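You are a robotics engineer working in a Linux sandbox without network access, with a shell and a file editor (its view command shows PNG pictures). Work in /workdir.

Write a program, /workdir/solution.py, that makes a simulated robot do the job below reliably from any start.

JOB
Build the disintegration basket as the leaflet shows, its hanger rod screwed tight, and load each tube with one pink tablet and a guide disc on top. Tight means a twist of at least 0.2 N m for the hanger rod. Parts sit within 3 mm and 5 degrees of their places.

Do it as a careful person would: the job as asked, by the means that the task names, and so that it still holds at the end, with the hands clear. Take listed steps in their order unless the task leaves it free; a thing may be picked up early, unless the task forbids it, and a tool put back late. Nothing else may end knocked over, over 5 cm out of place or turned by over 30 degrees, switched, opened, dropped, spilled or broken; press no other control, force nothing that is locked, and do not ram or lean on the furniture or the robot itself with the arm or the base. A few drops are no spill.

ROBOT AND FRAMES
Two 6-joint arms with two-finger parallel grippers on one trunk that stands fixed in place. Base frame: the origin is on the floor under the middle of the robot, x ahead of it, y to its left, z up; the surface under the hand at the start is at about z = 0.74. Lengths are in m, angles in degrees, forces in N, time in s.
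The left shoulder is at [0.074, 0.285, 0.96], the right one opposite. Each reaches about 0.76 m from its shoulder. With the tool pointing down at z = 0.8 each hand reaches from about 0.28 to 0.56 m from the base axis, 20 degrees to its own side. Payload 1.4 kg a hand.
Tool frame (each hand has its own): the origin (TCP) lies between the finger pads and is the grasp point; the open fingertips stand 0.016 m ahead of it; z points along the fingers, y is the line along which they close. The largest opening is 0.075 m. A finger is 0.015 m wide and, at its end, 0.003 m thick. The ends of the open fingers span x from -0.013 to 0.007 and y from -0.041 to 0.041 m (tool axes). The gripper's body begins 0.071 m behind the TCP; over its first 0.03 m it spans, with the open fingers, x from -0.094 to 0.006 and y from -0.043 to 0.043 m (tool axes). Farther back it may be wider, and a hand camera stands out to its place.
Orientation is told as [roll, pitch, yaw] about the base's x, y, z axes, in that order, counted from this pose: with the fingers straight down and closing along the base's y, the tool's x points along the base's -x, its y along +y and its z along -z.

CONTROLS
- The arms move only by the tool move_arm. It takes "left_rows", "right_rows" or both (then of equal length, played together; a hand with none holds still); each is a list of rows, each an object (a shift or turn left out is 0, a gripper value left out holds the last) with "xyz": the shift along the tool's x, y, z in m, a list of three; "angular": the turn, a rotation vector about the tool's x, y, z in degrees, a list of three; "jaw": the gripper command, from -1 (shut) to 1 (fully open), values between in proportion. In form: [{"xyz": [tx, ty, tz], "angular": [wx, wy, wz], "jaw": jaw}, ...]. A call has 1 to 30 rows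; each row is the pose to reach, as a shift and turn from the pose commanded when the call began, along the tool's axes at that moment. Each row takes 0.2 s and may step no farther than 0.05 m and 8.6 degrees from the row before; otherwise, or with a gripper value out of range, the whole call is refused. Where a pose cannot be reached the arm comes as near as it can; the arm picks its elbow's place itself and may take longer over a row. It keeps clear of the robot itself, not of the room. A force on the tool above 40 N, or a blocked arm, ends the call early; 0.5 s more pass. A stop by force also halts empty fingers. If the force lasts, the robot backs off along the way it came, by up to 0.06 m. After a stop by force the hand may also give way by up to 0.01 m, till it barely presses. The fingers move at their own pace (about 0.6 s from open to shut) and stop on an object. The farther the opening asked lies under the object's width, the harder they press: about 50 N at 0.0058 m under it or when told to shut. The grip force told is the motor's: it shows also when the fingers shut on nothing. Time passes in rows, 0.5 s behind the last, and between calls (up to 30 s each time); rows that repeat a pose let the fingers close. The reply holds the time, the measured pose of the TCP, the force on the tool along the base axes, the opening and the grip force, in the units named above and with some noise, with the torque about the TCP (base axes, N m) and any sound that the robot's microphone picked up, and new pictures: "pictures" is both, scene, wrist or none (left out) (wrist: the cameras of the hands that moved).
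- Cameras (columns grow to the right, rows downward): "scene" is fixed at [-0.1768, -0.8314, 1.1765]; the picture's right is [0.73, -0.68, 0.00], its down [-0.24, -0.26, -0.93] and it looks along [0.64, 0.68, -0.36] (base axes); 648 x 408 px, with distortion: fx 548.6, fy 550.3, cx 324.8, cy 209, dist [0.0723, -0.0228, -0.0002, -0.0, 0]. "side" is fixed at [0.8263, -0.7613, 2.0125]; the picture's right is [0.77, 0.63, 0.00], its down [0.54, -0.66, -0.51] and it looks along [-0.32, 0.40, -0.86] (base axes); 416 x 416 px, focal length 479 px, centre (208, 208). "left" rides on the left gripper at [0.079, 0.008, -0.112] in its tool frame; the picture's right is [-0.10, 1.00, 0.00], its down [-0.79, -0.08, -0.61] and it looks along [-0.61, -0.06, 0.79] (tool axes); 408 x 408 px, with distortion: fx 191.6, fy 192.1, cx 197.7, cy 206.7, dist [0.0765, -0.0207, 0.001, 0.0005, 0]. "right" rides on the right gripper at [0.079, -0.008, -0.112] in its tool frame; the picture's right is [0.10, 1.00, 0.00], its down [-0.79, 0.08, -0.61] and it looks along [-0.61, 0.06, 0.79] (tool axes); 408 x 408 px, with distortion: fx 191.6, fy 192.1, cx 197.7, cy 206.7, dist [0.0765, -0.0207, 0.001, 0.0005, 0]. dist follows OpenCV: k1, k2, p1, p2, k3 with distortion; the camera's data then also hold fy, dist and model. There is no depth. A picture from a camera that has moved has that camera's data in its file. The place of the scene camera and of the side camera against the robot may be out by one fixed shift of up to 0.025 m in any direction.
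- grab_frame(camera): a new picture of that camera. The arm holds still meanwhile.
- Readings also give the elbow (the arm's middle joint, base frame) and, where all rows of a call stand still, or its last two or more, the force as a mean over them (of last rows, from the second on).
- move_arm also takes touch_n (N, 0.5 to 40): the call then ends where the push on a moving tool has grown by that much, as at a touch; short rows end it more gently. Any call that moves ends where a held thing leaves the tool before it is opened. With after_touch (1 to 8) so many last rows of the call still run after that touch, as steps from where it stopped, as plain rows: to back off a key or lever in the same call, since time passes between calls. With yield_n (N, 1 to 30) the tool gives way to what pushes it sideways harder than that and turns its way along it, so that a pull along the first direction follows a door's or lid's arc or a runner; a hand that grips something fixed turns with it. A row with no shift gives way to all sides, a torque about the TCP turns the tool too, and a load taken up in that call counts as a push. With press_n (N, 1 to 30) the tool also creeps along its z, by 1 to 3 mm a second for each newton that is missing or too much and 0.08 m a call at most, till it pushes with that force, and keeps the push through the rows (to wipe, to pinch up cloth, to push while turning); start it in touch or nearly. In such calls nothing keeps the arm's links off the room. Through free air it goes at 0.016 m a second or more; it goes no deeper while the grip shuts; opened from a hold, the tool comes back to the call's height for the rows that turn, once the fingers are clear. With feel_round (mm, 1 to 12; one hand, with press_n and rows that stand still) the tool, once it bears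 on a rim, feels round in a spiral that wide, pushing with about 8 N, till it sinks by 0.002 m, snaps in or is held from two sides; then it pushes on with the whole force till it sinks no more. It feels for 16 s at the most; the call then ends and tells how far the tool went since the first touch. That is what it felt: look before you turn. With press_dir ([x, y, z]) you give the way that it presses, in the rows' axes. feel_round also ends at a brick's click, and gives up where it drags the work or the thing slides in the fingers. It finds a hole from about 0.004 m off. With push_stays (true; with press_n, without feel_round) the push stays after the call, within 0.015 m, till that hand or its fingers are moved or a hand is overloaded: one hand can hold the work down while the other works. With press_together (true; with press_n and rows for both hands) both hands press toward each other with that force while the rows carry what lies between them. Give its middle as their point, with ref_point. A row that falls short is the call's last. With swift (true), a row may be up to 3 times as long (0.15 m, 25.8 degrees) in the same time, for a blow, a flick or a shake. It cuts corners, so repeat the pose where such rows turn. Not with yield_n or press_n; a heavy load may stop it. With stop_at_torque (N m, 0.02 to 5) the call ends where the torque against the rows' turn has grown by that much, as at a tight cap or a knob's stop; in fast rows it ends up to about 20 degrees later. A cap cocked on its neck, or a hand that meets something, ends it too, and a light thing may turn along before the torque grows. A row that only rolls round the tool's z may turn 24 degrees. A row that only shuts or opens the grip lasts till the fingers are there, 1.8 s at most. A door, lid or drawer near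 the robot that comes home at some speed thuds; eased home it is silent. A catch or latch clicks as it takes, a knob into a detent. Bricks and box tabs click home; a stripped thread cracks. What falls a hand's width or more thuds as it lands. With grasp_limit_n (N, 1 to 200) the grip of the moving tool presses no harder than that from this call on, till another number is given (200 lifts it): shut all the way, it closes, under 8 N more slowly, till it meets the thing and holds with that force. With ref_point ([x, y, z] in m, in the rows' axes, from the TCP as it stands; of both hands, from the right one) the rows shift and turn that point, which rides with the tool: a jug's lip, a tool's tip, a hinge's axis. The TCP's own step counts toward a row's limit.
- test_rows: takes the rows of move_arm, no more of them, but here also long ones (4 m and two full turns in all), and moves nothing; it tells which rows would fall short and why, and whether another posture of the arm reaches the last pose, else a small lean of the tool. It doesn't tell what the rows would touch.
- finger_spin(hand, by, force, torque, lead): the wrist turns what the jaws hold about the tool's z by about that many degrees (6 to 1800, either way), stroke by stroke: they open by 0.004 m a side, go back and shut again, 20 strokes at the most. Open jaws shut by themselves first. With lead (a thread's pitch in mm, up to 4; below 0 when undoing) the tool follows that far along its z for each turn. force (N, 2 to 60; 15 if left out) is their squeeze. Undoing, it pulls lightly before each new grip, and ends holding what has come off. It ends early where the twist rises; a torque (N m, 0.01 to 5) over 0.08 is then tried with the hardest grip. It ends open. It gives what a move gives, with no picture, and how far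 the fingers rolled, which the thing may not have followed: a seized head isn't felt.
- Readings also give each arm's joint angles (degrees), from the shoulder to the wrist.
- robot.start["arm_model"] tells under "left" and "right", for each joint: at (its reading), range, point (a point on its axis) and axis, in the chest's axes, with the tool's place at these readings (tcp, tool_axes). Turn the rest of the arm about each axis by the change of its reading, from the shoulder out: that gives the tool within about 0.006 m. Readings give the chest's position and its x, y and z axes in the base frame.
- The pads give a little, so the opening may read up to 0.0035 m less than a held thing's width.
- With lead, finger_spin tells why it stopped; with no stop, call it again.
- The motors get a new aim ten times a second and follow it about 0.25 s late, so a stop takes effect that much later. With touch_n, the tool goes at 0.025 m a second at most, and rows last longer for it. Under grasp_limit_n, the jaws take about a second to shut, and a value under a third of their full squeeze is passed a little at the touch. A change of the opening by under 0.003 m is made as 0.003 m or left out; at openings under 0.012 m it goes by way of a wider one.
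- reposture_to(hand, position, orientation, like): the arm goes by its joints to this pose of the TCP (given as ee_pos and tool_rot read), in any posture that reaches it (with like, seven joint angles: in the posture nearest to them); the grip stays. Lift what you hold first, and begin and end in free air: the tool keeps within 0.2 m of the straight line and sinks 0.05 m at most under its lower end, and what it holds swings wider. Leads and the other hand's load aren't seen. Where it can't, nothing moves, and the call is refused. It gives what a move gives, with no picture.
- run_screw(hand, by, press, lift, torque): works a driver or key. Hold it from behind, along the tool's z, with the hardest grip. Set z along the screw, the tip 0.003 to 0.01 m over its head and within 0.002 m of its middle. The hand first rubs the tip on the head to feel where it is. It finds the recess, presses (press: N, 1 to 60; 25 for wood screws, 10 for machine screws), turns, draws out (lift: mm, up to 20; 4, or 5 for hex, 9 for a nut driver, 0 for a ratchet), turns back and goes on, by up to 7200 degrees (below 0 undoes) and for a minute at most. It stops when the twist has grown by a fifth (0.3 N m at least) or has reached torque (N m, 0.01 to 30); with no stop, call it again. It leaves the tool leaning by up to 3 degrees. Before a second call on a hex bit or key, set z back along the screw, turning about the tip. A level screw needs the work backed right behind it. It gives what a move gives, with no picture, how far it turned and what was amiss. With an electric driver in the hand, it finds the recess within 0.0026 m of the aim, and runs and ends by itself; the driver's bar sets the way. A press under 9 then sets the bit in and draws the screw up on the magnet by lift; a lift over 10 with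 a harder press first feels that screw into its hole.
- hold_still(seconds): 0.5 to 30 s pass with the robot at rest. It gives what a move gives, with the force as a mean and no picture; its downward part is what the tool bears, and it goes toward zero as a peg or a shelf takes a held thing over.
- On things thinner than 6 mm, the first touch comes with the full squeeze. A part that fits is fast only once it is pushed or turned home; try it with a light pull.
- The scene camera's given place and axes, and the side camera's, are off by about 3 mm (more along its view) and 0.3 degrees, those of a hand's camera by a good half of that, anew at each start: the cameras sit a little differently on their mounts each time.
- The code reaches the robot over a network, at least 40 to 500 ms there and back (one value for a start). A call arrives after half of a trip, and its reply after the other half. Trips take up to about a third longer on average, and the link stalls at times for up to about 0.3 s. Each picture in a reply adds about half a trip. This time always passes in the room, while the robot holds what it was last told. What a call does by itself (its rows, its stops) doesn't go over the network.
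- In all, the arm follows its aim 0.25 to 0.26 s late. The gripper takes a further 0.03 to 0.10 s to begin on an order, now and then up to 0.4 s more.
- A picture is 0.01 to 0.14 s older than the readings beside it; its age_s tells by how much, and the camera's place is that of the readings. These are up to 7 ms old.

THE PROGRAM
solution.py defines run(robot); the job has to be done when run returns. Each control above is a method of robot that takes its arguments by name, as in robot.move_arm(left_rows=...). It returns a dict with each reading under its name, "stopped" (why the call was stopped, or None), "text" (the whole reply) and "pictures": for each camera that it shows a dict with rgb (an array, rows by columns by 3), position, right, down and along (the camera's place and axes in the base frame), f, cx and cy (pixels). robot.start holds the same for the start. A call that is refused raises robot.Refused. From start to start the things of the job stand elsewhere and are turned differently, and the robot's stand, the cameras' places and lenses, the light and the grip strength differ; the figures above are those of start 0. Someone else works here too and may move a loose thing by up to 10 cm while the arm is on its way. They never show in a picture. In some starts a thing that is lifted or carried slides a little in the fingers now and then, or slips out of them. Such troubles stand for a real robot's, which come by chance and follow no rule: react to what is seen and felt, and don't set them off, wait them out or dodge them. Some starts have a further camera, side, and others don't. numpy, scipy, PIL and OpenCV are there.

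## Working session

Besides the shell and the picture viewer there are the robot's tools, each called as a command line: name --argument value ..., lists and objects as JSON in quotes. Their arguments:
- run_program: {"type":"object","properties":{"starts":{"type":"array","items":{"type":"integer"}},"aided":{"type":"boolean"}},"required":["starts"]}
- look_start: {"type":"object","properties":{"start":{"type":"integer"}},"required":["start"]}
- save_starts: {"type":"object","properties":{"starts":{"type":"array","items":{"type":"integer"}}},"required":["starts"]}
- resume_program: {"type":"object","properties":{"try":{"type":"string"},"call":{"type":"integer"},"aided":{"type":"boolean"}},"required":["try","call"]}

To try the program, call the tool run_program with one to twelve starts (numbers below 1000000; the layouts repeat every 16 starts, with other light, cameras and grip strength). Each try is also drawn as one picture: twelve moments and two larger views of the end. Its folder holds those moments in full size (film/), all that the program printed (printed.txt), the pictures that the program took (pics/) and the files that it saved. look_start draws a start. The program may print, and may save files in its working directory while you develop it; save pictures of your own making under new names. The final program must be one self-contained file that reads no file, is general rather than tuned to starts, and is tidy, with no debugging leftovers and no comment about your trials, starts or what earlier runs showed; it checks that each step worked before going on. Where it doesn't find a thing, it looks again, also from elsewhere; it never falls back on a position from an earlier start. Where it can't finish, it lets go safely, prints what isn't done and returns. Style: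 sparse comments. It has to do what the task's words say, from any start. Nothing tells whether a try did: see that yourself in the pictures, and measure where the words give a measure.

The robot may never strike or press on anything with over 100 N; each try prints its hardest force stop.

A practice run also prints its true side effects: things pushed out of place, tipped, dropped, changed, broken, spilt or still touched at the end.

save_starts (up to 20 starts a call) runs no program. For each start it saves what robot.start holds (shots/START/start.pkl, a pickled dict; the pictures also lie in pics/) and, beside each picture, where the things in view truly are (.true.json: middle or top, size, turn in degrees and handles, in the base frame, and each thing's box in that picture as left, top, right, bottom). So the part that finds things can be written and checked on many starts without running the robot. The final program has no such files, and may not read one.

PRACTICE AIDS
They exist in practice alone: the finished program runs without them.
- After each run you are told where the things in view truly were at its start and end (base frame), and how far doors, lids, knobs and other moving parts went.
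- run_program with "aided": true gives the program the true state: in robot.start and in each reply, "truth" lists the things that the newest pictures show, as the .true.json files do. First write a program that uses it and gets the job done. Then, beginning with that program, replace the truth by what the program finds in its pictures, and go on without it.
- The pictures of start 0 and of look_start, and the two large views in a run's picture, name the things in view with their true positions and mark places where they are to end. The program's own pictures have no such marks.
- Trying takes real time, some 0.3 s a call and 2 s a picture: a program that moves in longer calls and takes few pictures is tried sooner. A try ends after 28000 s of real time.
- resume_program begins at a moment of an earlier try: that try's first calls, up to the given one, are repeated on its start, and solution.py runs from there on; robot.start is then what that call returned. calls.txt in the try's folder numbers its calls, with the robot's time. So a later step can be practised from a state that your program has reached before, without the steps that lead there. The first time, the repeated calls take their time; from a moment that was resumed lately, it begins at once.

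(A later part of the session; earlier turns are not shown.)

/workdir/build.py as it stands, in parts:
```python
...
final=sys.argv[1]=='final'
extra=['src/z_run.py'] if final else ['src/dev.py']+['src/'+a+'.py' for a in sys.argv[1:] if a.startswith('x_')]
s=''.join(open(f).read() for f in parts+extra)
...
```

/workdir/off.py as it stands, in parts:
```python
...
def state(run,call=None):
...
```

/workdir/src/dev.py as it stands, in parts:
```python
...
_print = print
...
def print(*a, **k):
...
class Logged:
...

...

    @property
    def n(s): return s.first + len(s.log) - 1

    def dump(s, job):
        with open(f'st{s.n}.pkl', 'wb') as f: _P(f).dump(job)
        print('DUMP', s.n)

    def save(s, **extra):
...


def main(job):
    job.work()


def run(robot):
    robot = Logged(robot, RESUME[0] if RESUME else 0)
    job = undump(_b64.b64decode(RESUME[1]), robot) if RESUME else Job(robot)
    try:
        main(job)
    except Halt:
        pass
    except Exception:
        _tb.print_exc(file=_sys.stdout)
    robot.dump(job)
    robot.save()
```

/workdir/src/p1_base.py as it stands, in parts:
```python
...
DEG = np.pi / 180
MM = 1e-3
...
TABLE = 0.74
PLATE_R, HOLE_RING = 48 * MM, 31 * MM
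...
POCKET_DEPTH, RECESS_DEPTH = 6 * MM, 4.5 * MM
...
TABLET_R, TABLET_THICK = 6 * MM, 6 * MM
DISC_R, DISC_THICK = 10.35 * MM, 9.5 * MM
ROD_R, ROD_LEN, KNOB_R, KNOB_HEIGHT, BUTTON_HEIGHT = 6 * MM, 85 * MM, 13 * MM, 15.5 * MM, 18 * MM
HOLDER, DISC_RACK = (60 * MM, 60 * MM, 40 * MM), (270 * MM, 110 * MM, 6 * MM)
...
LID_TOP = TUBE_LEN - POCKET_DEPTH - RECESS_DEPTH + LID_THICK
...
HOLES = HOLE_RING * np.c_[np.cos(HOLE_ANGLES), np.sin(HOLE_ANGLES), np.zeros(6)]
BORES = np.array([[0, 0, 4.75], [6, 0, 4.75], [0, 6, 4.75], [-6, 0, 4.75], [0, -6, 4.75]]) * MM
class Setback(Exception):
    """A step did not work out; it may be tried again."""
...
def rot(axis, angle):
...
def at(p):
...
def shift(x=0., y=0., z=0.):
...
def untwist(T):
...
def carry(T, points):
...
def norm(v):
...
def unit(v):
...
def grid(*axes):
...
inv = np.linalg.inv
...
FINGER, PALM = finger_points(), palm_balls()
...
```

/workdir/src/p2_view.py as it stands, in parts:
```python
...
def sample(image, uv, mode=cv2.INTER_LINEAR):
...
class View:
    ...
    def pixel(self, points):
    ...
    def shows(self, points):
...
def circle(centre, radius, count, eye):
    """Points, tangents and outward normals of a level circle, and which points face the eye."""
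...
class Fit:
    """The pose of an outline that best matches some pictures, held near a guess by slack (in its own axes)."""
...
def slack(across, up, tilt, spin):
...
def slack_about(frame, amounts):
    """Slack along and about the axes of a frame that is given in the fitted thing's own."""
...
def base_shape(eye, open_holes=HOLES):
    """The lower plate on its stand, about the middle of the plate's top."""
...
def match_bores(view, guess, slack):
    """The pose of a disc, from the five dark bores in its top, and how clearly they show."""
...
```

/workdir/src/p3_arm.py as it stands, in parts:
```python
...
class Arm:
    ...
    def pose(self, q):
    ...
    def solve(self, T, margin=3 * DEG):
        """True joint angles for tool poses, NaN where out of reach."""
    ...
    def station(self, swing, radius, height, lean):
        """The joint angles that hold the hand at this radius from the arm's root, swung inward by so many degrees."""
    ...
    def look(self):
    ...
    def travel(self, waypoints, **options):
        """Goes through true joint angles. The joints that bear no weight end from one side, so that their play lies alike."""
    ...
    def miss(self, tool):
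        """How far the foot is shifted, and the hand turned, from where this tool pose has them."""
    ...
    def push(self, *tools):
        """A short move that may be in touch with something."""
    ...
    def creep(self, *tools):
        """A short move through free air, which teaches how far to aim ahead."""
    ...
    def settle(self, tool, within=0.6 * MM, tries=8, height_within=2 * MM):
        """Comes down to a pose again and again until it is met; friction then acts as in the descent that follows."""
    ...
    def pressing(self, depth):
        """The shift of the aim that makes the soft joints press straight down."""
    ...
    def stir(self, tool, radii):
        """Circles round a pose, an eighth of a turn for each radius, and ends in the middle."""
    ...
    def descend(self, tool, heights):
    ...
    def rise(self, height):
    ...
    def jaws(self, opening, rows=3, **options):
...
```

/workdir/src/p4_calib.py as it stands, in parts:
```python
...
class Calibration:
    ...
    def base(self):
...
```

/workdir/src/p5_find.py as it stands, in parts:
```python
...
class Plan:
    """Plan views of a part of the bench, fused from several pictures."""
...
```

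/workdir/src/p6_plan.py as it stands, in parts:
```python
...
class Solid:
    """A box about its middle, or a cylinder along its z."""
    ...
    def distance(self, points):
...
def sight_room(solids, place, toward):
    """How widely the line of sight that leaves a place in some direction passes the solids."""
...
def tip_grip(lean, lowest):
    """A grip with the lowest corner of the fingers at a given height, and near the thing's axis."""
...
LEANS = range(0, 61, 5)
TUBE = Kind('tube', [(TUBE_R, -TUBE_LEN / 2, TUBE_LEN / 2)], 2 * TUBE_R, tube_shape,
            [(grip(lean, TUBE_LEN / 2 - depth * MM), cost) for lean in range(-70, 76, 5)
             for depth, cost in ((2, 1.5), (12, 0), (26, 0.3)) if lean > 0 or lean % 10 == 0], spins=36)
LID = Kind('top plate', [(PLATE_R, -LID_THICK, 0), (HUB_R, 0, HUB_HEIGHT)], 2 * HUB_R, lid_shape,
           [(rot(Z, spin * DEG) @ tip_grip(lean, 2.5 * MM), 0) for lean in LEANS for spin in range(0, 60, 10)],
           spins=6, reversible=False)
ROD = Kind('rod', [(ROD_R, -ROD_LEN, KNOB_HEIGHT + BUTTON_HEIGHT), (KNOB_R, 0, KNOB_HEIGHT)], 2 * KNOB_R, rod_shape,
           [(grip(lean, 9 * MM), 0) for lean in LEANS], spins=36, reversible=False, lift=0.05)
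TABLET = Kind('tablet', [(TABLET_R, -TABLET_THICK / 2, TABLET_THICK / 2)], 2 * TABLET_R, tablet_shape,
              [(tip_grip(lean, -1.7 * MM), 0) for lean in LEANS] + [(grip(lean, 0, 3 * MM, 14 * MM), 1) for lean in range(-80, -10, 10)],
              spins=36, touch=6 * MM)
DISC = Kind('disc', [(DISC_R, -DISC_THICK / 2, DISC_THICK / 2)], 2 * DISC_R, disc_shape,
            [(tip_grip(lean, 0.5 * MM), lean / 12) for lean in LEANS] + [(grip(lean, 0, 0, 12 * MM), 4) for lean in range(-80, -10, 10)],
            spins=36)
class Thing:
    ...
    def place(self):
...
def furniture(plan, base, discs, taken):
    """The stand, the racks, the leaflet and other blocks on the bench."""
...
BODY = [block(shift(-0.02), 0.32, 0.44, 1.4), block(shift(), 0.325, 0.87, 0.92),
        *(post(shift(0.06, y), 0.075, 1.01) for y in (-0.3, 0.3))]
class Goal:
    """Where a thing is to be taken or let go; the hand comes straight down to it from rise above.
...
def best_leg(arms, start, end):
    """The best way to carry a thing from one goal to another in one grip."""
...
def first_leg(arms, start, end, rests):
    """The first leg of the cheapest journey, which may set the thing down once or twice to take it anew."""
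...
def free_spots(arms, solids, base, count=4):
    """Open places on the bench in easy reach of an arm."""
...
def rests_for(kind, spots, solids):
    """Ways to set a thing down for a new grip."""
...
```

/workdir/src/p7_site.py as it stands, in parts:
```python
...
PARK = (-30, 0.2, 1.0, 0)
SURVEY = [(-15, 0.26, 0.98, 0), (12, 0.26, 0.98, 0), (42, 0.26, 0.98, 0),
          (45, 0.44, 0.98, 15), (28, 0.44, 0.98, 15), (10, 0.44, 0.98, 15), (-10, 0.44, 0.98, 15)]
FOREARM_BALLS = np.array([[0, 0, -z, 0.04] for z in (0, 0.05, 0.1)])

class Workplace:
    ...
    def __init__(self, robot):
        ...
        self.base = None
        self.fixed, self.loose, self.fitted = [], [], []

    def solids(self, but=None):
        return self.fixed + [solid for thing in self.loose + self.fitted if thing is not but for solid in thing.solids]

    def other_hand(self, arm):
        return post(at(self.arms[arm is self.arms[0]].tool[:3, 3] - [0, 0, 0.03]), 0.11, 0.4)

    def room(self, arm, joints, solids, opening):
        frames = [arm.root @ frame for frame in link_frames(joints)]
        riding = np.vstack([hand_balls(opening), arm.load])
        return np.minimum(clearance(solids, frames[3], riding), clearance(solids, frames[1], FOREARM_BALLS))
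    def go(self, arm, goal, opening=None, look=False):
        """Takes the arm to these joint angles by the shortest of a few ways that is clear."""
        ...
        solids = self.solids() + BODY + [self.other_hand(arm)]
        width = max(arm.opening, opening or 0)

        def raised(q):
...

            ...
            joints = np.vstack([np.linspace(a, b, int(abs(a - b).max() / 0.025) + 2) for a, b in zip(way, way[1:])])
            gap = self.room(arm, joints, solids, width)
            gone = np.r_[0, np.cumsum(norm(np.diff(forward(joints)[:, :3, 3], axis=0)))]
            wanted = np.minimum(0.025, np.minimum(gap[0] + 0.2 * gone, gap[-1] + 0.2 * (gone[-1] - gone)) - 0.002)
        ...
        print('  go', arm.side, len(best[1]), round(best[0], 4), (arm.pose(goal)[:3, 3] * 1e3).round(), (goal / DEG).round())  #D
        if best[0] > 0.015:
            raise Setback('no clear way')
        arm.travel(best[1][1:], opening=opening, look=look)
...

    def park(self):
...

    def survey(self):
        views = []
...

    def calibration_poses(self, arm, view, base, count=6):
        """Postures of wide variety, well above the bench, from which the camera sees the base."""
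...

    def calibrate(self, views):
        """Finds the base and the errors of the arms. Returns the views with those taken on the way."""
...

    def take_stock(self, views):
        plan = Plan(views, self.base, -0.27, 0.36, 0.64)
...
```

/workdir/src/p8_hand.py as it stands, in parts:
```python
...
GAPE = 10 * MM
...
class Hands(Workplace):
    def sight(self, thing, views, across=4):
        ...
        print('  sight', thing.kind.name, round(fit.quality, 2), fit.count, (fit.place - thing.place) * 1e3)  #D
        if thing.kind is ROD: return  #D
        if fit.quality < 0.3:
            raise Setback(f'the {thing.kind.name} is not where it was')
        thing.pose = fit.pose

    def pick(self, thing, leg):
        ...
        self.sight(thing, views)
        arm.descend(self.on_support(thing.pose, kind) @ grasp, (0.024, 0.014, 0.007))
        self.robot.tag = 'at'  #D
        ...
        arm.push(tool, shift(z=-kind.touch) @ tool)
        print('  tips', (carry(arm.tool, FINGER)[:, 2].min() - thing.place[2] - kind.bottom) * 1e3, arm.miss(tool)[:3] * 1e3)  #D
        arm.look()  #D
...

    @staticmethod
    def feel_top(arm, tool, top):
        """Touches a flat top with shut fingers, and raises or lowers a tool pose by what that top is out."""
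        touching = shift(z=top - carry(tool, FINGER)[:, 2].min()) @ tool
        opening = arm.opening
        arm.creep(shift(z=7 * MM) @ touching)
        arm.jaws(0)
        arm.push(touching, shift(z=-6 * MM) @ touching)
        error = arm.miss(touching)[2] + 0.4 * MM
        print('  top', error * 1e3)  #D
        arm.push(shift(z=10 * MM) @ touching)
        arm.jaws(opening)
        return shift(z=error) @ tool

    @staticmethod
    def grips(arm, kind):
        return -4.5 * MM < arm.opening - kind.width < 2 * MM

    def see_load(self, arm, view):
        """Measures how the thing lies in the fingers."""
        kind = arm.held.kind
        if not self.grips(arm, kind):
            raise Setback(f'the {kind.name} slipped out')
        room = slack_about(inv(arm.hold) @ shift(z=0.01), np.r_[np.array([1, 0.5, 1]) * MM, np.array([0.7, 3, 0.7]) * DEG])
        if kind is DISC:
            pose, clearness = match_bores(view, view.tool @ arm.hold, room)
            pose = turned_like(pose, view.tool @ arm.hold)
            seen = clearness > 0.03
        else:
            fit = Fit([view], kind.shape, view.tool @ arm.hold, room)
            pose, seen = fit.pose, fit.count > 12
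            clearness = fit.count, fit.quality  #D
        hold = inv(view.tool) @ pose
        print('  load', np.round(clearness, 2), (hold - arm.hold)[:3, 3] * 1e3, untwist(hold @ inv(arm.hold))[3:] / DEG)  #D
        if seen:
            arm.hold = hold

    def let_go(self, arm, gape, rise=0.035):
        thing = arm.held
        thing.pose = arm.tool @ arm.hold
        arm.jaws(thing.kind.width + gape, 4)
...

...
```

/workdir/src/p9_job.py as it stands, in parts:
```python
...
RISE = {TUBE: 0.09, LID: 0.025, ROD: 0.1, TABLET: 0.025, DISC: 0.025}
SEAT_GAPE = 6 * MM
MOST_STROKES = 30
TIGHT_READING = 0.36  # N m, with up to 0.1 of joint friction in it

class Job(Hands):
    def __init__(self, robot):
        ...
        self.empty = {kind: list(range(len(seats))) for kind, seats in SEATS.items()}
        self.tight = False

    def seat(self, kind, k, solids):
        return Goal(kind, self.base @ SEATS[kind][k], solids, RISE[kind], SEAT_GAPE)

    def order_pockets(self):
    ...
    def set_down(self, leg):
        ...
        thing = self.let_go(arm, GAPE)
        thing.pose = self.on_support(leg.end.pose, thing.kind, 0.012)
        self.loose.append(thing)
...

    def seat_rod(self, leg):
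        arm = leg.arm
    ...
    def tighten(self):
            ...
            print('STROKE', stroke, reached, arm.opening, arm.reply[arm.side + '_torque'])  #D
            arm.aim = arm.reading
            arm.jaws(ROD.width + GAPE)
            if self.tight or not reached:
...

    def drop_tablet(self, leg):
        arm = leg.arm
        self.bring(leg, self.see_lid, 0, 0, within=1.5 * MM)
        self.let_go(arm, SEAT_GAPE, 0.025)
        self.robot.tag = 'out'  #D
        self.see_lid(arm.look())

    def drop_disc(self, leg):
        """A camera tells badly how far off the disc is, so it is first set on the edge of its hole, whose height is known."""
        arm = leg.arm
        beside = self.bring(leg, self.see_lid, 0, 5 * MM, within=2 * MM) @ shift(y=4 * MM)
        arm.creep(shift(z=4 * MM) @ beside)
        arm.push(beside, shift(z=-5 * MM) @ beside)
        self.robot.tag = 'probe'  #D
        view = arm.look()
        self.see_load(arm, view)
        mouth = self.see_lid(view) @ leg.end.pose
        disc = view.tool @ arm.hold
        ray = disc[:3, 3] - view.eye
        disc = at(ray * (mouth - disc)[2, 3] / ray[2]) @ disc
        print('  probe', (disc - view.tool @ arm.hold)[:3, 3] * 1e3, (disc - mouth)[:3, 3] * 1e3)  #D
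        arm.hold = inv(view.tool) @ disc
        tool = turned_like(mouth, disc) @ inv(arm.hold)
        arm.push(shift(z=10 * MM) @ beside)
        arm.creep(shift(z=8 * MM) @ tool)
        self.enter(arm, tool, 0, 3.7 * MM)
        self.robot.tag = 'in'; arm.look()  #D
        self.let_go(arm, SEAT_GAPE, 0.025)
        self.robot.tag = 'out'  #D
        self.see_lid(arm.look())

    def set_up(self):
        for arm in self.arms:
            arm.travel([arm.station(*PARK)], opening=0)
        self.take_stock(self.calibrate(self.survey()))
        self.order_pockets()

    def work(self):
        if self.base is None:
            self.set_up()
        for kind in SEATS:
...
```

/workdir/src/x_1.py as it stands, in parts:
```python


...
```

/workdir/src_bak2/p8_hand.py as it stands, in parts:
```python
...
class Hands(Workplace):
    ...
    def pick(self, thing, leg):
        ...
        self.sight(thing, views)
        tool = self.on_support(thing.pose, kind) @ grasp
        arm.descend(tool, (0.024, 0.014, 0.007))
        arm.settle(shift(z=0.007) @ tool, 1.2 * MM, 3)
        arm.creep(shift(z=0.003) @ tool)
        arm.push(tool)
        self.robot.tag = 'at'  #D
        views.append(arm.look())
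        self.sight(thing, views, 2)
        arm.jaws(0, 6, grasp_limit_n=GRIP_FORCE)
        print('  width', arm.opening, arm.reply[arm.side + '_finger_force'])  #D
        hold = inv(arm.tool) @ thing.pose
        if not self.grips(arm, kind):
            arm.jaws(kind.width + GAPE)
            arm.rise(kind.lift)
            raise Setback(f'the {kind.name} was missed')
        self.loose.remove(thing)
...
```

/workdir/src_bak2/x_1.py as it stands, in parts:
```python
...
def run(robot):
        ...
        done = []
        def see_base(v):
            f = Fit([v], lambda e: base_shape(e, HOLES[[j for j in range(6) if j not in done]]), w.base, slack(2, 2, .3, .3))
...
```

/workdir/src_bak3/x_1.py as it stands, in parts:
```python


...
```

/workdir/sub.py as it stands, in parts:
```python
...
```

```bash
cd /workdir && cat > e.py <<'E'
exec(open('sub.py').read())
sub('p7','''FOREARM_BALLS =''','''ELSEWHERE = [(0, 0.19, 0.95, -15), (30, 0.19, 0.95, -15), (55, 0.3, 0.98, 0),
             (48, 0.55, 0.97, 32), (34, 0.55, 0.97, 32), (20, 0.55, 0.97, 32), (4, 0.55, 0.97, 32), (-14, 0.55, 0.97, 32)]
FINDERS = {TUBE: find_tubes, LID: find_lid, ROD: find_holder, DISC: find_discs, TABLET: find_tablets}
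FOREARM_BALLS =''')
sub('p7','''        self.fixed, self.loose, self.fitted = [], [], []

''','''        self.fixed, self.loose, self.fitted = [], [], []
        self.furniture, self.holder = [], None
        self.failures = []

    def failures_of(self, kind, place):
        return sum(other is kind and norm((spot - place)[:2]) < 0.012 for other, spot in self.failures)

    def on_base(self, place):
        return norm((place - self.base[:3, 3])[:2]) < PLATE_R + 5 * MM

''')
sub('p7','''        if best[0] > 0.015:
''','''        if best[0] > 0.015 or gap[-1] < 0:
''')
between('p7','''    def survey(self)''','''    def calibration_poses''','''    def survey(self, stations, aside=0):
        views = []
        for arm in sorted(self.arms, key=lambda arm: arm is not self.active):
            for swing, *rest in stations:
                with suppress(Setback):
                    views.append(self.go(arm, arm.station(swing + aside, *rest), 0, look=True))
        return views

''')
between('p7','''    def take_stock''',None,'''    def take_stock(self, views, wanted, furnish):
        """Finds so many loose things of each kind, and if asked also the furniture. Tells whether all were found."""
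        plan = Plan(views, self.base, -0.27, 0.36, 0.64)
        found = {}
        for kind, finder in FINDERS.items():
            fits = [fit for fit in (finder(plan) if wanted[kind] else []) if not self.on_base(fit.place)]
            if kind is ROD:
                fits = [fit for fit in fits if 0.1 < norm((fit.place - self.base[:3, 3])[:2]) < 0.45]
            if kind is TABLET:
                if furnish:
                    taken = [fit.place for others in found.values() for fit in others]
                    self.furniture = furniture(plan, self.base, [fit.place for fit in found[DISC]], taken)
                if found[ROD] and (furnish or self.holder is None or self.failures_of(ROD, self.holder[:3, 3])):
                    self.holder = found[ROD][0].pose
                self.fixed = self.furniture + ([] if self.holder is None else [Solid(self.holder, HOLDER)])
                fits = [fit for fit in fits if min(solid.distance(fit.place) for solid in self.fixed) > -0.002]
            print(kind.name, [(round(f.quality, 2), *(f.place * 1e3).round().astype(int).tolist()) for f in fits[:wanted[kind] + 2]])  #D
            found[kind] = sorted(fits, key=lambda fit: 0.1 * self.failures_of(kind, fit.place) - fit.quality)[:wanted[kind]]
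        self.loose = [thing for thing in self.loose if self.on_base(thing.place)]
        self.loose += [Thing(kind, self.on_support(fit.pose, kind)) for kind, fits in found.items() for fit in fits if kind is not ROD]
        if wanted[ROD] and self.holder is not None:
            self.loose.append(Thing(ROD, at([*self.holder[:2, 3], TABLE + 0.005 + ROD_LEN])))
        return all(sum(thing.kind is kind for thing in self.loose) >= count for kind, count in wanted.items())

    def look_round(self, wanted, views=()):
        """Takes stock of the bench, and looks again from elsewhere if something is missing."""
        furnish, aside = bool(views), 7 * np.sin(2.4 * len(self.failures))
        views = list(views) or self.survey(SURVEY, aside)
        if not self.take_stock(views, wanted, furnish):
            self.take_stock(views + self.survey(ELSEWHERE, aside), wanted, furnish)
''')

sub('p8','''        if thing.kind is ROD: return  #D
        if fit.quality < 0.3:
''','''        if fit.quality < (0.2 if thing.kind is ROD else 0.3):
            self.loose.remove(thing)
''')
between('p8','''        arm.descend(self.on_support''','''        print('  tips''','''        tool = self.on_support(thing.pose, kind) @ grasp
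        arm.descend(tool, (0.024, 0.014, 0.007))
        level = self.feel_top(arm, tool, (tool @ inv(grasp))[2, 3] + DISC_THICK / 2) if kind is DISC and is_upright(thing.pose) else None
        self.robot.tag = 'at'  #D
        self.sight(thing, views * (level is None) + [arm.look()], 2)
        tool = thing.pose @ grasp
        if level is None:
            arm.settle(shift(z=0.007) @ tool, MM, 3)
            arm.descend(tool, (0.004, 0.002))
            arm.push(tool, shift(z=-kind.touch) @ tool)
        else:
            tool[2, 3] = level
            arm.descend(tool, (0.007, 0.003, 0))
            arm.settle(tool, MM, 4, 0.7 * MM)
''')
between('p8','''        """Touches a flat top''','''    @staticmethod
    def grips''','''        """Touches a flat top with shut fingers. Returns the height of the tool, put right by what that top is out."""
        touching = shift(z=top - carry(tool, FINGER)[:, 2].min()) @ tool
        opening = arm.opening
        arm.creep(shift(z=7 * MM) @ touching)
        arm.jaws(0)
        arm.push(touching, arm.pressing(3.5 * MM) @ shift(z=-2.5 * MM) @ touching)
        error = arm.miss(touching)[2] + 0.4 * MM
        print('  top', error * 1e3)  #D
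        arm.push(shift(z=10 * MM) @ touching)
        arm.jaws(opening)
        return tool[2, 3] + error

''')
sub('p8','''        room = slack_about(inv(arm.hold)''','''        place = (view.tool @ arm.hold)[:3, 3]
        if kind in (TABLET, DISC) and sight_room(self.solids(), place, view.eye - place) < 0.3 * kind.width:
            return
        room = slack_about(inv(arm.hold)''')

between('p9','''RISE =''','''SEAT_GAPE''','''RISE = {TUBE: 0.09, LID: 0.025, ROD: 0.1, TABLET: 0.04, DISC: 0.045}
''')
sub('p9','''MOST_STROKES = 30
''','''MOST_STROKES, MOST_WIPES, MOST_SETBACKS = 30, 8, 16
''')
sub('p9','''    def seat(self, kind, k, solids):
        return Goal(kind, self.base @ SEATS[kind][k], solids, RISE[kind], SEAT_GAPE)
''','''    @property
    def wanted(self):
        return {kind: len(seats) for kind, seats in self.empty.items()}

    def seat(self, kind, k, solids):
        return Goal(kind, self.base @ SEATS[kind][k], solids, RISE[kind], SEAT_GAPE)
''')
between('p9','''    def see_base''','''    def seat_rod''','''    @staticmethod
    def displacement(view, shape, pose, room, name):
        """How something shows displaced from where the calibration has it."""
        fit = Fit([view], shape, pose, room)
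        print('  ' + name, round(fit.quality, 2), fit.count, (fit.place - pose[:3, 3]) * 1e3, untwist(fit.pose @ inv(pose))[3:] / DEG)  #D
        if fit.quality < 0.35:
            raise Setback(f'the {name} is not in its place')
        return fit.pose @ inv(pose)

    def see_base(self, view):
        return self.displacement(view, lambda eye: base_shape(eye, HOLES[self.empty[TUBE]]), self.base, slack(2, 2, 0.3, 0.3), 'lower plate')

    def see_lid(self, view):
        return self.displacement(view, lid_shape, self.base @ SEATS[LID][0], slack(2, 1, 0.3, 1), 'top plate')

    def fit_next(self, kind):
        """Takes the handiest thing of a kind to a seat, or as far as one grip allows."""
        things = [thing for thing in self.loose if thing.kind is kind]
        if not things:
            self.failures.append((None, np.zeros(3)))
            raise Setback(f'no {kind.name} is in sight')
        solids = self.solids()
        seats = {self.seat(kind, k, solids): k for k in self.empty[kind][:1 if kind is TUBE else 6]}
        failures = {thing: self.failures_of(kind, thing.place) for thing in things}
        starts = {Goal(kind, thing.pose, self.solids(thing), kind.lift, GAPE, 2, failures[thing]): thing for thing in things}
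        start, end = min(itertools.product(starts, seats),
                         key=lambda pair: (min(best_leg(self.arms, *pair).cost, 30) + 5 * max(failures[starts[pair[0]]] - 1, 0)))
        thing = starts[start]
        self.failures.append((kind, thing.place))
        rests = rests_for(kind, free_spots(self.arms, start.solids, self.base), start.solids)
        leg = first_leg(self.arms, start, end, lambda: rests)
        print(kind.name.upper(), seats[end], thing.place * 1e3, leg and (leg.arm.side, round(leg.cost, 1), leg.end is end, round(np.arccos(-leg.pick[2, 2]) / DEG), round(np.arccos(-leg.place[2, 2]) / DEG)), 'call', self.robot.n)  #D
        if leg is None:
            raise Setback(f'the {kind.name} cannot be reached')
        self.pick(thing, leg)
        if leg.end is not end:
            return self.set_down(leg)
        {TUBE: self.seat_tube, LID: self.seat_lid, ROD: self.seat_rod, TABLET: self.drop_tablet, DISC: self.drop_disc}[kind](leg)
        self.failures.pop()
        self.empty[kind].remove(seats[end])
        if kind in (TUBE, LID, ROD):
            thing.pose = end.pose
            self.fitted.append(thing)
        if kind is DISC:
            self.unchecked.append(seats[end])

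    def set_down(self, leg):
        arm = leg.arm
        tool = self.bring(leg, lambda view: np.eye(4), 2 * MM)
        arm.push(tool, arm.pressing(2 * MM) @ shift(z=-2 * MM) @ tool)
        thing = self.let_go(arm, GAPE)
        thing.pose = self.on_support(leg.end.pose, thing.kind, 0.012)
        self.loose.append(thing)

    def seat_tube(self, leg):
        arm = leg.arm
        tool = self.bring(leg, self.see_base, POCKET_DEPTH)
        self.enter(arm, tool, POCKET_DEPTH, POCKET_DEPTH)
        arm.push(shift(z=-3 * MM) @ tool)
        self.let_go(arm, SEAT_GAPE)
        self.robot.tag = 'out'  #D
        self.displacement(arm.look(), rim_shape, leg.end.pose @ rot(X, 0), slack(1.5, 1, 0.01, 0.01), 'tube')

    def seat_lid(self, leg):
        arm = leg.arm
        tool = self.bring(leg, self.see_base, RECESS_DEPTH)
        self.enter(arm, tool, RECESS_DEPTH, RECESS_DEPTH)
        arm.push(shift(z=-3 * MM) @ tool)
        lid = self.let_go(arm, GAPE)
        self.robot.tag = 'out'  #D
        fit = Fit([arm.look()], lid_shape, leg.end.pose, slack(3, 3, 2, 3))
        off = untwist(inv(leg.end.pose) @ fit.pose)
        print('  seated', round(fit.quality, 2), off / ([MM] * 3 + [DEG] * 3))  #D
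        if fit.quality < 0.35 or abs(off[:3]).max() > 3 * MM or norm(off[3:5]) > 2 * DEG or abs(off[5]) > 5 * DEG:
            lid.pose = fit.pose
            self.loose.append(lid)
            raise Setback('the top plate is not seated')

''')
sub('p9','''leg.end.pose @ rot(X, 0)''','''leg.end.pose''')
sub('p9','''        self.tight = False

''','''        self.tight = False
        self.unchecked = []  # holes whose disc may have stuck

''')
sub('p9','''            arm.aim = arm.reading
''','')
between('p9','''    def drop_tablet''',None,'''    def drop_tablet(self, leg):
        arm = leg.arm
        self.bring(leg, self.see_lid, 0, 0, within=1.5 * MM)
        tablet = self.let_go(arm, SEAT_GAPE, 0.025)
        self.robot.tag = 'out'  #D
        view = arm.look()
        u, v = grid(*[np.arange(-PLATE_R, PLATE_R, MM)] * 2)
        top = carry(self.see_lid(view) @ self.base, np.c_[u, v, 0 * u + LID_TOP + TABLET_THICK / 2][np.hypot(u, v) < PLATE_R - 5 * MM])
        pink = top[sample(view.pink, view.pixel(top)) > 0.2]
        print('  pink', len(pink))  #D
        if len(pink) > 40:
            tablet.pose = at(np.median(pink, 0))
            self.loose.append(tablet)
            raise Setback('the tablet missed its tube')

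    def drop_disc(self, leg):
        """Stirs the disc lightly on the mouth of its hole, which is hardly wider, until it sinks in."""
        arm = leg.arm
        for _ in range(3):
            tool = self.bring(leg, self.see_lid, 0, 4 * MM)
            arm.push(tool, shift(z=-2 * MM) @ tool)
            print('  touch', arm.miss(tool)[:3] * 1e3)  #D
            press = arm.pressing(3 * MM)
            arm.stir(press @ tool, np.linspace(1, 2.5, 16) * MM)
            print('  stir1', arm.miss(tool)[:3] * 1e3)  #D
            arm.stir(press @ shift(z=-3.5 * MM) @ tool, np.linspace(2, 1, 12) * MM)
            print('  stir2', arm.miss(tool)[:3] * 1e3)  #D
            self.robot.tag = 'in'; arm.look()  #D
            if arm.miss(tool)[2] < -2.7 * MM:
                break
            arm.rise(0.012)
        else:
            raise Setback('the disc does not go in')
        self.let_go(arm, SEAT_GAPE, 0.025)

    def over_hole(self, hole, height, sight_cost):
        """The arm and the pose that best hold shut fingertips this high over a hole."""
        goal = Goal(DISC, hole @ shift(z=-DISC_THICK / 2), self.solids(), 0.035 - height, -DISC.width, sight_cost)
        grips = np.array([tip_grip(lean, DISC_THICK / 2 + height) for lean in LEANS])
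        options = [(cost + lean / 20 + 2 * (arm is not self.active), arm, tool)
                   for arm in self.arms for cost, tool, lean in zip(*goal.options(arm, grips), LEANS)]
        cost, arm, tool = min(options, key=lambda option: option[0])
        if cost == np.inf:
            raise Setback('a hole cannot be reached')
        return arm, tool

    def stuck_disc(self, hole):
        """Looks into a hole. Returns the pose of a disc that sticks in it, or None if the green of the tube shows."""
        arm, tool = self.over_hole(hole, 0.03, 8)
        self.robot.tag = 'check'  #D
        view = self.go(arm, arm.solve(tool), 0, look=True)
        seen = self.see_lid(view) @ hole

        def tint(*radii):
            points = np.vstack([circle((0, 0, 0), radius * MM, 24, view.eye)[0] for radius in radii])
            red, green, _ = sample(view.colour, view.pixel(carry(seen, points))).T
            return np.median(1 - red / (green + 0.01))

        disc, clearness = match_bores(view, seen @ shift(z=-1.5 * MM), np.diag(slack(0.7, 1, 14, 0.01)))
        print('  hole', round(tint(2, 4, 6) - tint(14.5), 3), round(clearness, 2), round(np.arccos(disc[2, 2]) / DEG), (disc - seen)[:3, 3] * 1e3, [(t['centre'][2], t['tilt']) for t in arm.reply.get('truth', []) if 'disc' in t['name'] and norm(t['centre'][:2] - hole[:2, 3]) < 0.018])  #D
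        if tint(2, 4, 6) - tint(14.5) < 0.06 or (clearness > 0.15 and disc[2, 2] > np.cos(40 * DEG)):
            return hole @ inv(seen) @ disc

    def free_disc(self):
        """Wipes a disc that has stuck in the mouth of its hole toward its high side, until it drops."""
        hole = self.base @ shift(z=LID_TOP) @ at(HOLES[self.unchecked[0]])
        for _ in range(MOST_WIPES):
            disc = self.stuck_disc(hole)
            if disc is None:
                return self.unchecked.pop(0)
            arm, tool = self.over_hole(hole, 4 * MM, 0)
            self.robot.tag = 'wipe'  #D
            view = self.go(arm, arm.solve(shift(z=0.03) @ tool), 0, look=True)
            uphill = -unit(disc[:3, 2] * [1, 1, 0])
            top = carry(disc, BORES[:1])[0] - hole[:3, 3]
            start = self.see_lid(view) @ at(top + 3 * MM * uphill) @ shift(z=-4 * MM) @ tool
            arm.descend(start, (0.015, 0.009, 0.006))
            arm.push(*[at(way * MM * uphill) @ shift(z=-3 * MM) @ start for way in range(0, 13, 1)])
            print('  wipe', arm.miss(start)[:3] * 1e3, uphill)  #D
            arm.rise(0.02)
        raise Setback('a disc sticks in its hole')

    def next_step(self):
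        if self.unchecked:
            return self.free_disc
        for kind in SEATS:
            if self.empty[kind]:
                return lambda: self.fit_next(kind)
            if kind is ROD and not self.tight:
                return self.tighten

    def empty_hand(self):
        """Draws the working hand back, and sets down what it still holds."""
        arm = self.active
        if arm is None:
            return
        if arm.held and not self.grips(arm, arm.held.kind):
            arm.held = None
        with suppress(Setback):
            arm.rise(0.09 if arm.held and arm.held.kind is ROD else 0.03)
        if arm.held:
            solids = self.solids()
            rests = rests_for(arm.held.kind, free_spots(self.arms, solids, self.base), solids)
            options = [(*rest.options(arm, inv(arm.hold)[None]), rest) for rest in rests]
            _, tools, rest = min(options, key=lambda option: option[0][0])
            self.set_down(SimpleNamespace(arm=arm, place=tools[0], end=rest))

    def set_up(self):
        for arm in self.arms:
            arm.travel([arm.station(*PARK)], opening=0)
        self.look_round(self.wanted, self.calibrate(self.survey(SURVEY)))
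        self.order_pockets()

    def work(self):
        if self.base is None:
            self.set_up()
        setbacks, upset = 0, False
        while (step := self.next_step()) and setbacks < MOST_SETBACKS:
            self.robot.dump(self)  #D
            try:
                if upset:
                    self.empty_hand()
                    self.look_round(self.wanted)
                step()
                upset = False
            except (Setback, self.robot.Refused) as setback:
                print('SETBACK', setback, 'call', self.robot.n)  #D
                setbacks, upset = setbacks + 1, True

    def finish(self):
        with suppress(Setback, self.robot.Refused):
            self.empty_hand()
        with suppress(Setback, self.robot.Refused):
            if self.active:
                self.park()

    def undone(self):
        tasks = [f'{count} x {kind.name} to be put in' for kind, count in self.wanted.items() if count]
        return tasks + ['the rod to be screwed tight'] * (not self.tight) + ['a disc to be freed'] * len(self.unchecked)
''')
open('src/z_run.py','w').write('''

def run(robot):
    job = Job(robot)
    try:
        job.work()
    except (Setback, robot.Refused) as setback:
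        print('Stopped:', setback)
    job.finish()
    print('Not done: ' + '; '.join(job.undone()) if job.undone() else 'The basket is built and loaded.')
''')
sub('src/dev.py','''    job.work()
''','''    job.work()
    job.finish()
    _print('undone', job.undone())
''')
open('src/x_1.py','w').write('''

def main(job):
    job.unchecked, job.failures, job.furniture, job.holder = [], [], job.fixed, None
    for arm in job.arms:
        job.go(arm, arm.station(*PARK))
    job.work()
    job.finish()
''')
E
python3 e.py && python3 build.py dev x_1 023:658
```

```text
(no output)
```

resume_program --try "023_start33" --call 658 --aided true

```text
start 33: the program ran to its end; ended at 1920 s after 275 calls; force stops 0; side effects: none; picture: runs/026_start33/film.png
truly, at the start (base frame, m): basket tube middle [0.637, 0.297, 0.779], turned 123.0 degrees; pink test tablet middle [0.325, 0.004, 0.743], turned 130.0 degrees; guide disc middle [0.389, -0.171, 0.759], turned -77.0 degrees; basket tube middle [0.428, 0.116, 0.779], turned 140.0 degrees; pink test tablet middle [0.528, -0.242, 0.743], turned 159.0 degrees; guide disc middle [0.399, -0.216, 0.759], turned -77.0 degrees; basket tube middle [0.596, -0.061, 0.779], turned 158.0 degrees; pink test tablet middle [0.503, -0.126, 0.743], turned 41.0 degrees; guide disc middle [0.41, -0.261, 0.759], turned -77.0 degrees; basket tube middle [0.52, 0.389, 0.779], turned 62.0 degrees; pink test tablet middle [0.373, -0.252, 0.749], turned -6.0 degrees; guide disc middle [0.42, -0.306, 0.759], turned -77.0 degrees; basket tube middle [0.276, 0.033, 0.779], turned -45.0 degrees; pink test tablet middle [0.266, -0.331, 0.743], turned -142.0 degrees; guide disc middle [0.43, -0.351, 0.759],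 turned -77.0 degrees; basket tube middle [0.5, 0.103, 0.779], turned -65.0 degrees
truly, at the end (base frame, m): basket tube middle [0.423, -0.025, 0.799], turned 62.0 degrees; guide disc middle [0.45, -0.041, 0.771], turned -177.0 degrees; basket tube middle [0.477, 0.005, 0.799], turned 129.0 degrees; guide disc middle [0.477, 0.004, 0.771], turned -57.0 degrees; basket tube middle [0.423, 0.006, 0.799], turned 167.0 degrees; guide disc middle [0.424, 0.006, 0.771], turned 55.0 degrees; basket tube middle [0.451, 0.021, 0.799], turned 20.0 degrees; guide disc middle [0.451, 0.021, 0.771], turned 1.0 degrees; basket tube middle [0.477, -0.027, 0.799], turned -26.0 degrees; guide disc middle [0.423, -0.025, 0.771], turned -38.0 degrees; basket tube middle [0.45, -0.041, 0.799], turned -66.0 degrees; guide disc middle [0.477, -0.026, 0.771], turned -101.0 degrees; top plate middle [0.45, -0.01, 0.845], turned 148.0 degrees; hanger rod middle [0.45, -0.01, 0.83], turned -82.0 degrees; collection cup middle [0.3, 0.526, 0.746], turned -90.0 degrees; collection cup middle [0.372, 0.526, 0.746], turned -90.0 degrees
```

```bash
cd /workdir; grep -v "glide\|  go \|  top plate" runs/026_start33/dbg.txt | cut -c1-150; cat runs/026_start33/printed.txt
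```

```text
DUMP 663
DISC 1 [ 401.16 -261.23  758.95] ('right', np.float64(4.4), True, 0, 0) call 663
  sight disc 1.0 28 [-0.88 -0.31 -0.03]
  top 0.29156094703290913
  sight disc 0.96 27 [-0.66  0.16 -0.07]
  tips 5.324729923455308 [-0.15  0.66 -0.26]
  width 0.0192 33.4
  load 0.23 [ 0.07 -0.4  -0.09] [-0.04  0.04  0.  ]
  touch [0.93 0.42 0.37]
  stir1 [0.92 0.63 0.27]
  stir2 [ 1.47  1.19 -3.75]
DUMP 706
  hole 0.165 0.02 17 [ 0.38  0.38 -0.75] [(0.771, 0)]
DUMP 708
DISC 3 [ 381.32 -171.34  758.91] ('right', np.float64(4.7), True, 0, 0) call 708
  sight disc 0.93 26 [-1.1  -0.71 -0.08]
  top 0.18292867258622414
  sight disc 0.96 27 [-0.32 -0.09  0.01]
  tips 5.8391040449793055 [-0.9  -0.11  0.44]
  width 0.0192 37.5
  load 0.07 [-0.27 -0.57 -0.09] [0.19 0.67 0.  ]
  touch [ 0.51 -0.56  0.7 ]
  stir1 [-0.97 -0.01 -3.71]
  stir2 [-0.4   0.4  -4.42]
DUMP 737
SETBACK no clear way call 737
DUMP 737
tube []
top plate []
rod []
disc [(np.float64(0.98), 422, -351, 756), (np.float64(0.98), 432, -396, 756), (np.float64(0.98), 392, -216, 757), (np.float64(0.95), 412, -306, 756), 
tablet []
  hole 0.1 0.02 47 [-1.13 -0.91 -3.69] [(0.771, 0)]
DUMP 754
DISC 5 [ 391.56 -215.74  758.96] ('right', np.float64(5.6), True, 20, 20) call 754
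  sight disc 0.96 27 [-2.07 -1.01 -0.17]
  top -0.2012643581685406
  sight disc 1.0 28 [ 0.14 -0.19  0.  ]
  tips 4.9973263343458765 [-0.78 -0.52 -0.05]
  width 0.0192 36.9
  load 0.14 [-0.71 -0.5  -0.64] [-0.07  2.44  0.04]
  touch [ 0.71 -0.18 -0.49]
  stir1 [-0.62 -1.15 -2.77]
  stir2 [-0.36 -0.49 -4.78]
DUMP 786
  hole 0.119 0.03 13 [-0.88 -0.22 -1.88] [(0.771, 0)]
DUMP 787
DISC 2 [ 422.12 -350.91  758.99] ('right', np.float64(6.0), True, 25, 25) call 787
  sight disc 0.96 27 [-2.07 -0.63 -0.16]
  top -0.15950631556000994
  sight disc 1.0 28 [ 0.14  0.67 -0.03]
  tips 4.775271790965009 [-1.08  0.02 -0.34]
  width 0.0192 37.6
  load 0.17 [ 0.13 -0.43 -0.47] [-0.15  1.83  0.07]
  load 0.14 [ 0.06 -0.11 -0.2 ] [ 0.32  0.04 -0.16]
  touch [-0.04  0.8  -2.68]
  stir1 [-0.56  0.21 -4.47]
  stir2 [ 0.31  0.9  -4.28]
DUMP 819
SETBACK no clear way call 819
DUMP 819
tube []
top plate []
rod []
disc [(np.float64(0.97), 412, -306, 757), (np.float64(0.92), 432, -396, 756), (np.float64(0.68), 297, 527, 743), (np.float64(0.36), 653, 624, 760)]
tablet []
  hole 0.147 0.03 36 [-1.36 -0.31 -2.06] [(0.771, 0)]
DUMP 836
DISC 0 [ 411.79 -305.97  758.77] ('right', np.float64(6.0), True, 15, 15) call 836
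  sight disc 1.0 28 [-1.45 -0.87 -0.08]
  top -0.38974593227632004
  sight disc 0.96 27 [ 0.09  0.23 -0.01]
  tips 5.355835126794019 [-0.3   0.37  0.24]
  width 0.0192 37.0
  load 0.18 [ 0.21 -0.42 -0.23] [ 0.03  1.73 -0.01]
  touch [1.04 0.5  0.61]
  stir1 [-0.55 -0.56 -2.66]
  stir2 [ 0.22 -0.29 -4.77]
DUMP 877
  hole 0.097 0.04 26 [ 0.52 -0.63 -0.09] [(0.771, 0)]
DUMP 878
DISC 4 [ 431.95 -396.12  758.97] ('right', np.float64(6.2), True, 15, 15) call 878
  sight disc 1.0 28 [-1.04 -0.33 -0.04]
  top -0.14830415720408252
  sight disc 1.0 28 [-0.33  0.02 -0.06]
  tips 4.504276547886955 [-0.61 -0.21 -0.65]
  width 0.0192 37.1
  load 0.06 [ 0.24 -0.4  -0.7 ] [ 0.13  1.7  -0.03]
  touch [ 0.84  0.54 -1.14]
  stir1 [ 0.02 -0.05 -3.51]
  stir2 [ 0.13  0.02 -4.41]
DUMP 913
SETBACK no clear way call 913
DUMP 913
tube []
top plate []
rod []
disc []
tablet []
  hole 0.126 0.1 41 [ 0.27 -0.17 -0.38] [(0.771, 0)]
DUMP 933
```

```bash
cd /workdir && grep -B3 "SETBACK" runs/026_start33/dbg.txt | cut -c1-150; grep -c . runs/026_start33/calls.txt; python3 - <<'E'
exec(open('off.py').read())
job=state('026',737)
hole = job.base @ shift(z=LID_TOP) @ at(HOLES[job.unchecked[0]])
arm,tool=job.over_hole(hole,.03,8)
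print(arm.side,tool, arm.solve(tool)/DEG, arm.opening)
solids = job.solids() + BODY + [job.other_hand(arm)]
for w in (0,arm.opening): print(job.room(arm,arm.solve(tool)[None],solids,w))
E
```

```text
   glide [-3.22 -2.31 -9.46 -0.76  1.37  0.  ] lead [-0.35 -3.99 -6.17 -1.13  0.51 -0.15] 0.0 [2.3, 0.9, -1.4] 
DUMP 737
  go right 3 0.0009 [442. -42. 889.] [33. 48. 57. 66.  2. 13.]
SETBACK no clear way call 737
--
   glide [-3.29 -2.47 -9.24 -0.69  0.85  0.01] lead [-1.98 -1.28 -6.59 -0.53  0.62  0.17] 0.24 [-3.7, -4.0, -2.0] 
DUMP 819
  go right 3 -0.0009 [416. -26. 888.] [ 41.  53.  49.  78.  -0. -49.]
SETBACK no clear way call 819
--
   glide [-1.63 -1.62 -5.98 -0.42  0.59  0.  ] lead [ 0.85 -3.6  -5.97 -0.66  0.4  -0.28] 0.0 [-1.5, -0.6, -1.0] 
DUMP 913
  go right 4 -0.0017 [468. -27. 889.] [33. 51. 51. 63. -2. -6.]
SETBACK no clear way call 913
933
right [[-0.93 -0.34  0.16  0.44]
 [-0.33  0.94  0.06 -0.04]
 [-0.17  0.   -0.98  0.89]
 [ 0.    0.    0.    1.  ]] [33.19 48.08 56.86 65.55  1.97 13.24] 0.0264
[0.01]
[-0.]
```

```bash
cd /workdir && cat > e.py <<'E'
exec(open('sub.py').read())
sub('p7','''        width = max(arm.opening, opening or 0)
''','''        last_width = arm.opening if opening is None else opening
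''')
sub('p7','''            gap = self.room(arm, joints, solids, width)
''','''            gap = np.concatenate([self.room(arm, half, solids, width) for half, width
                                  in zip(np.array_split(joints, 2), (max(arm.opening, last_width), last_width))])
''')
sub('p7','''(round(f.quality, 2), *''','''(round(float(f.quality), 2), *''')
sub('p9','''round(leg.cost, 1)''','''round(float(leg.cost), 1)''')
E
python3 e.py && python3 build.py dev
```

```text
(no output)
```

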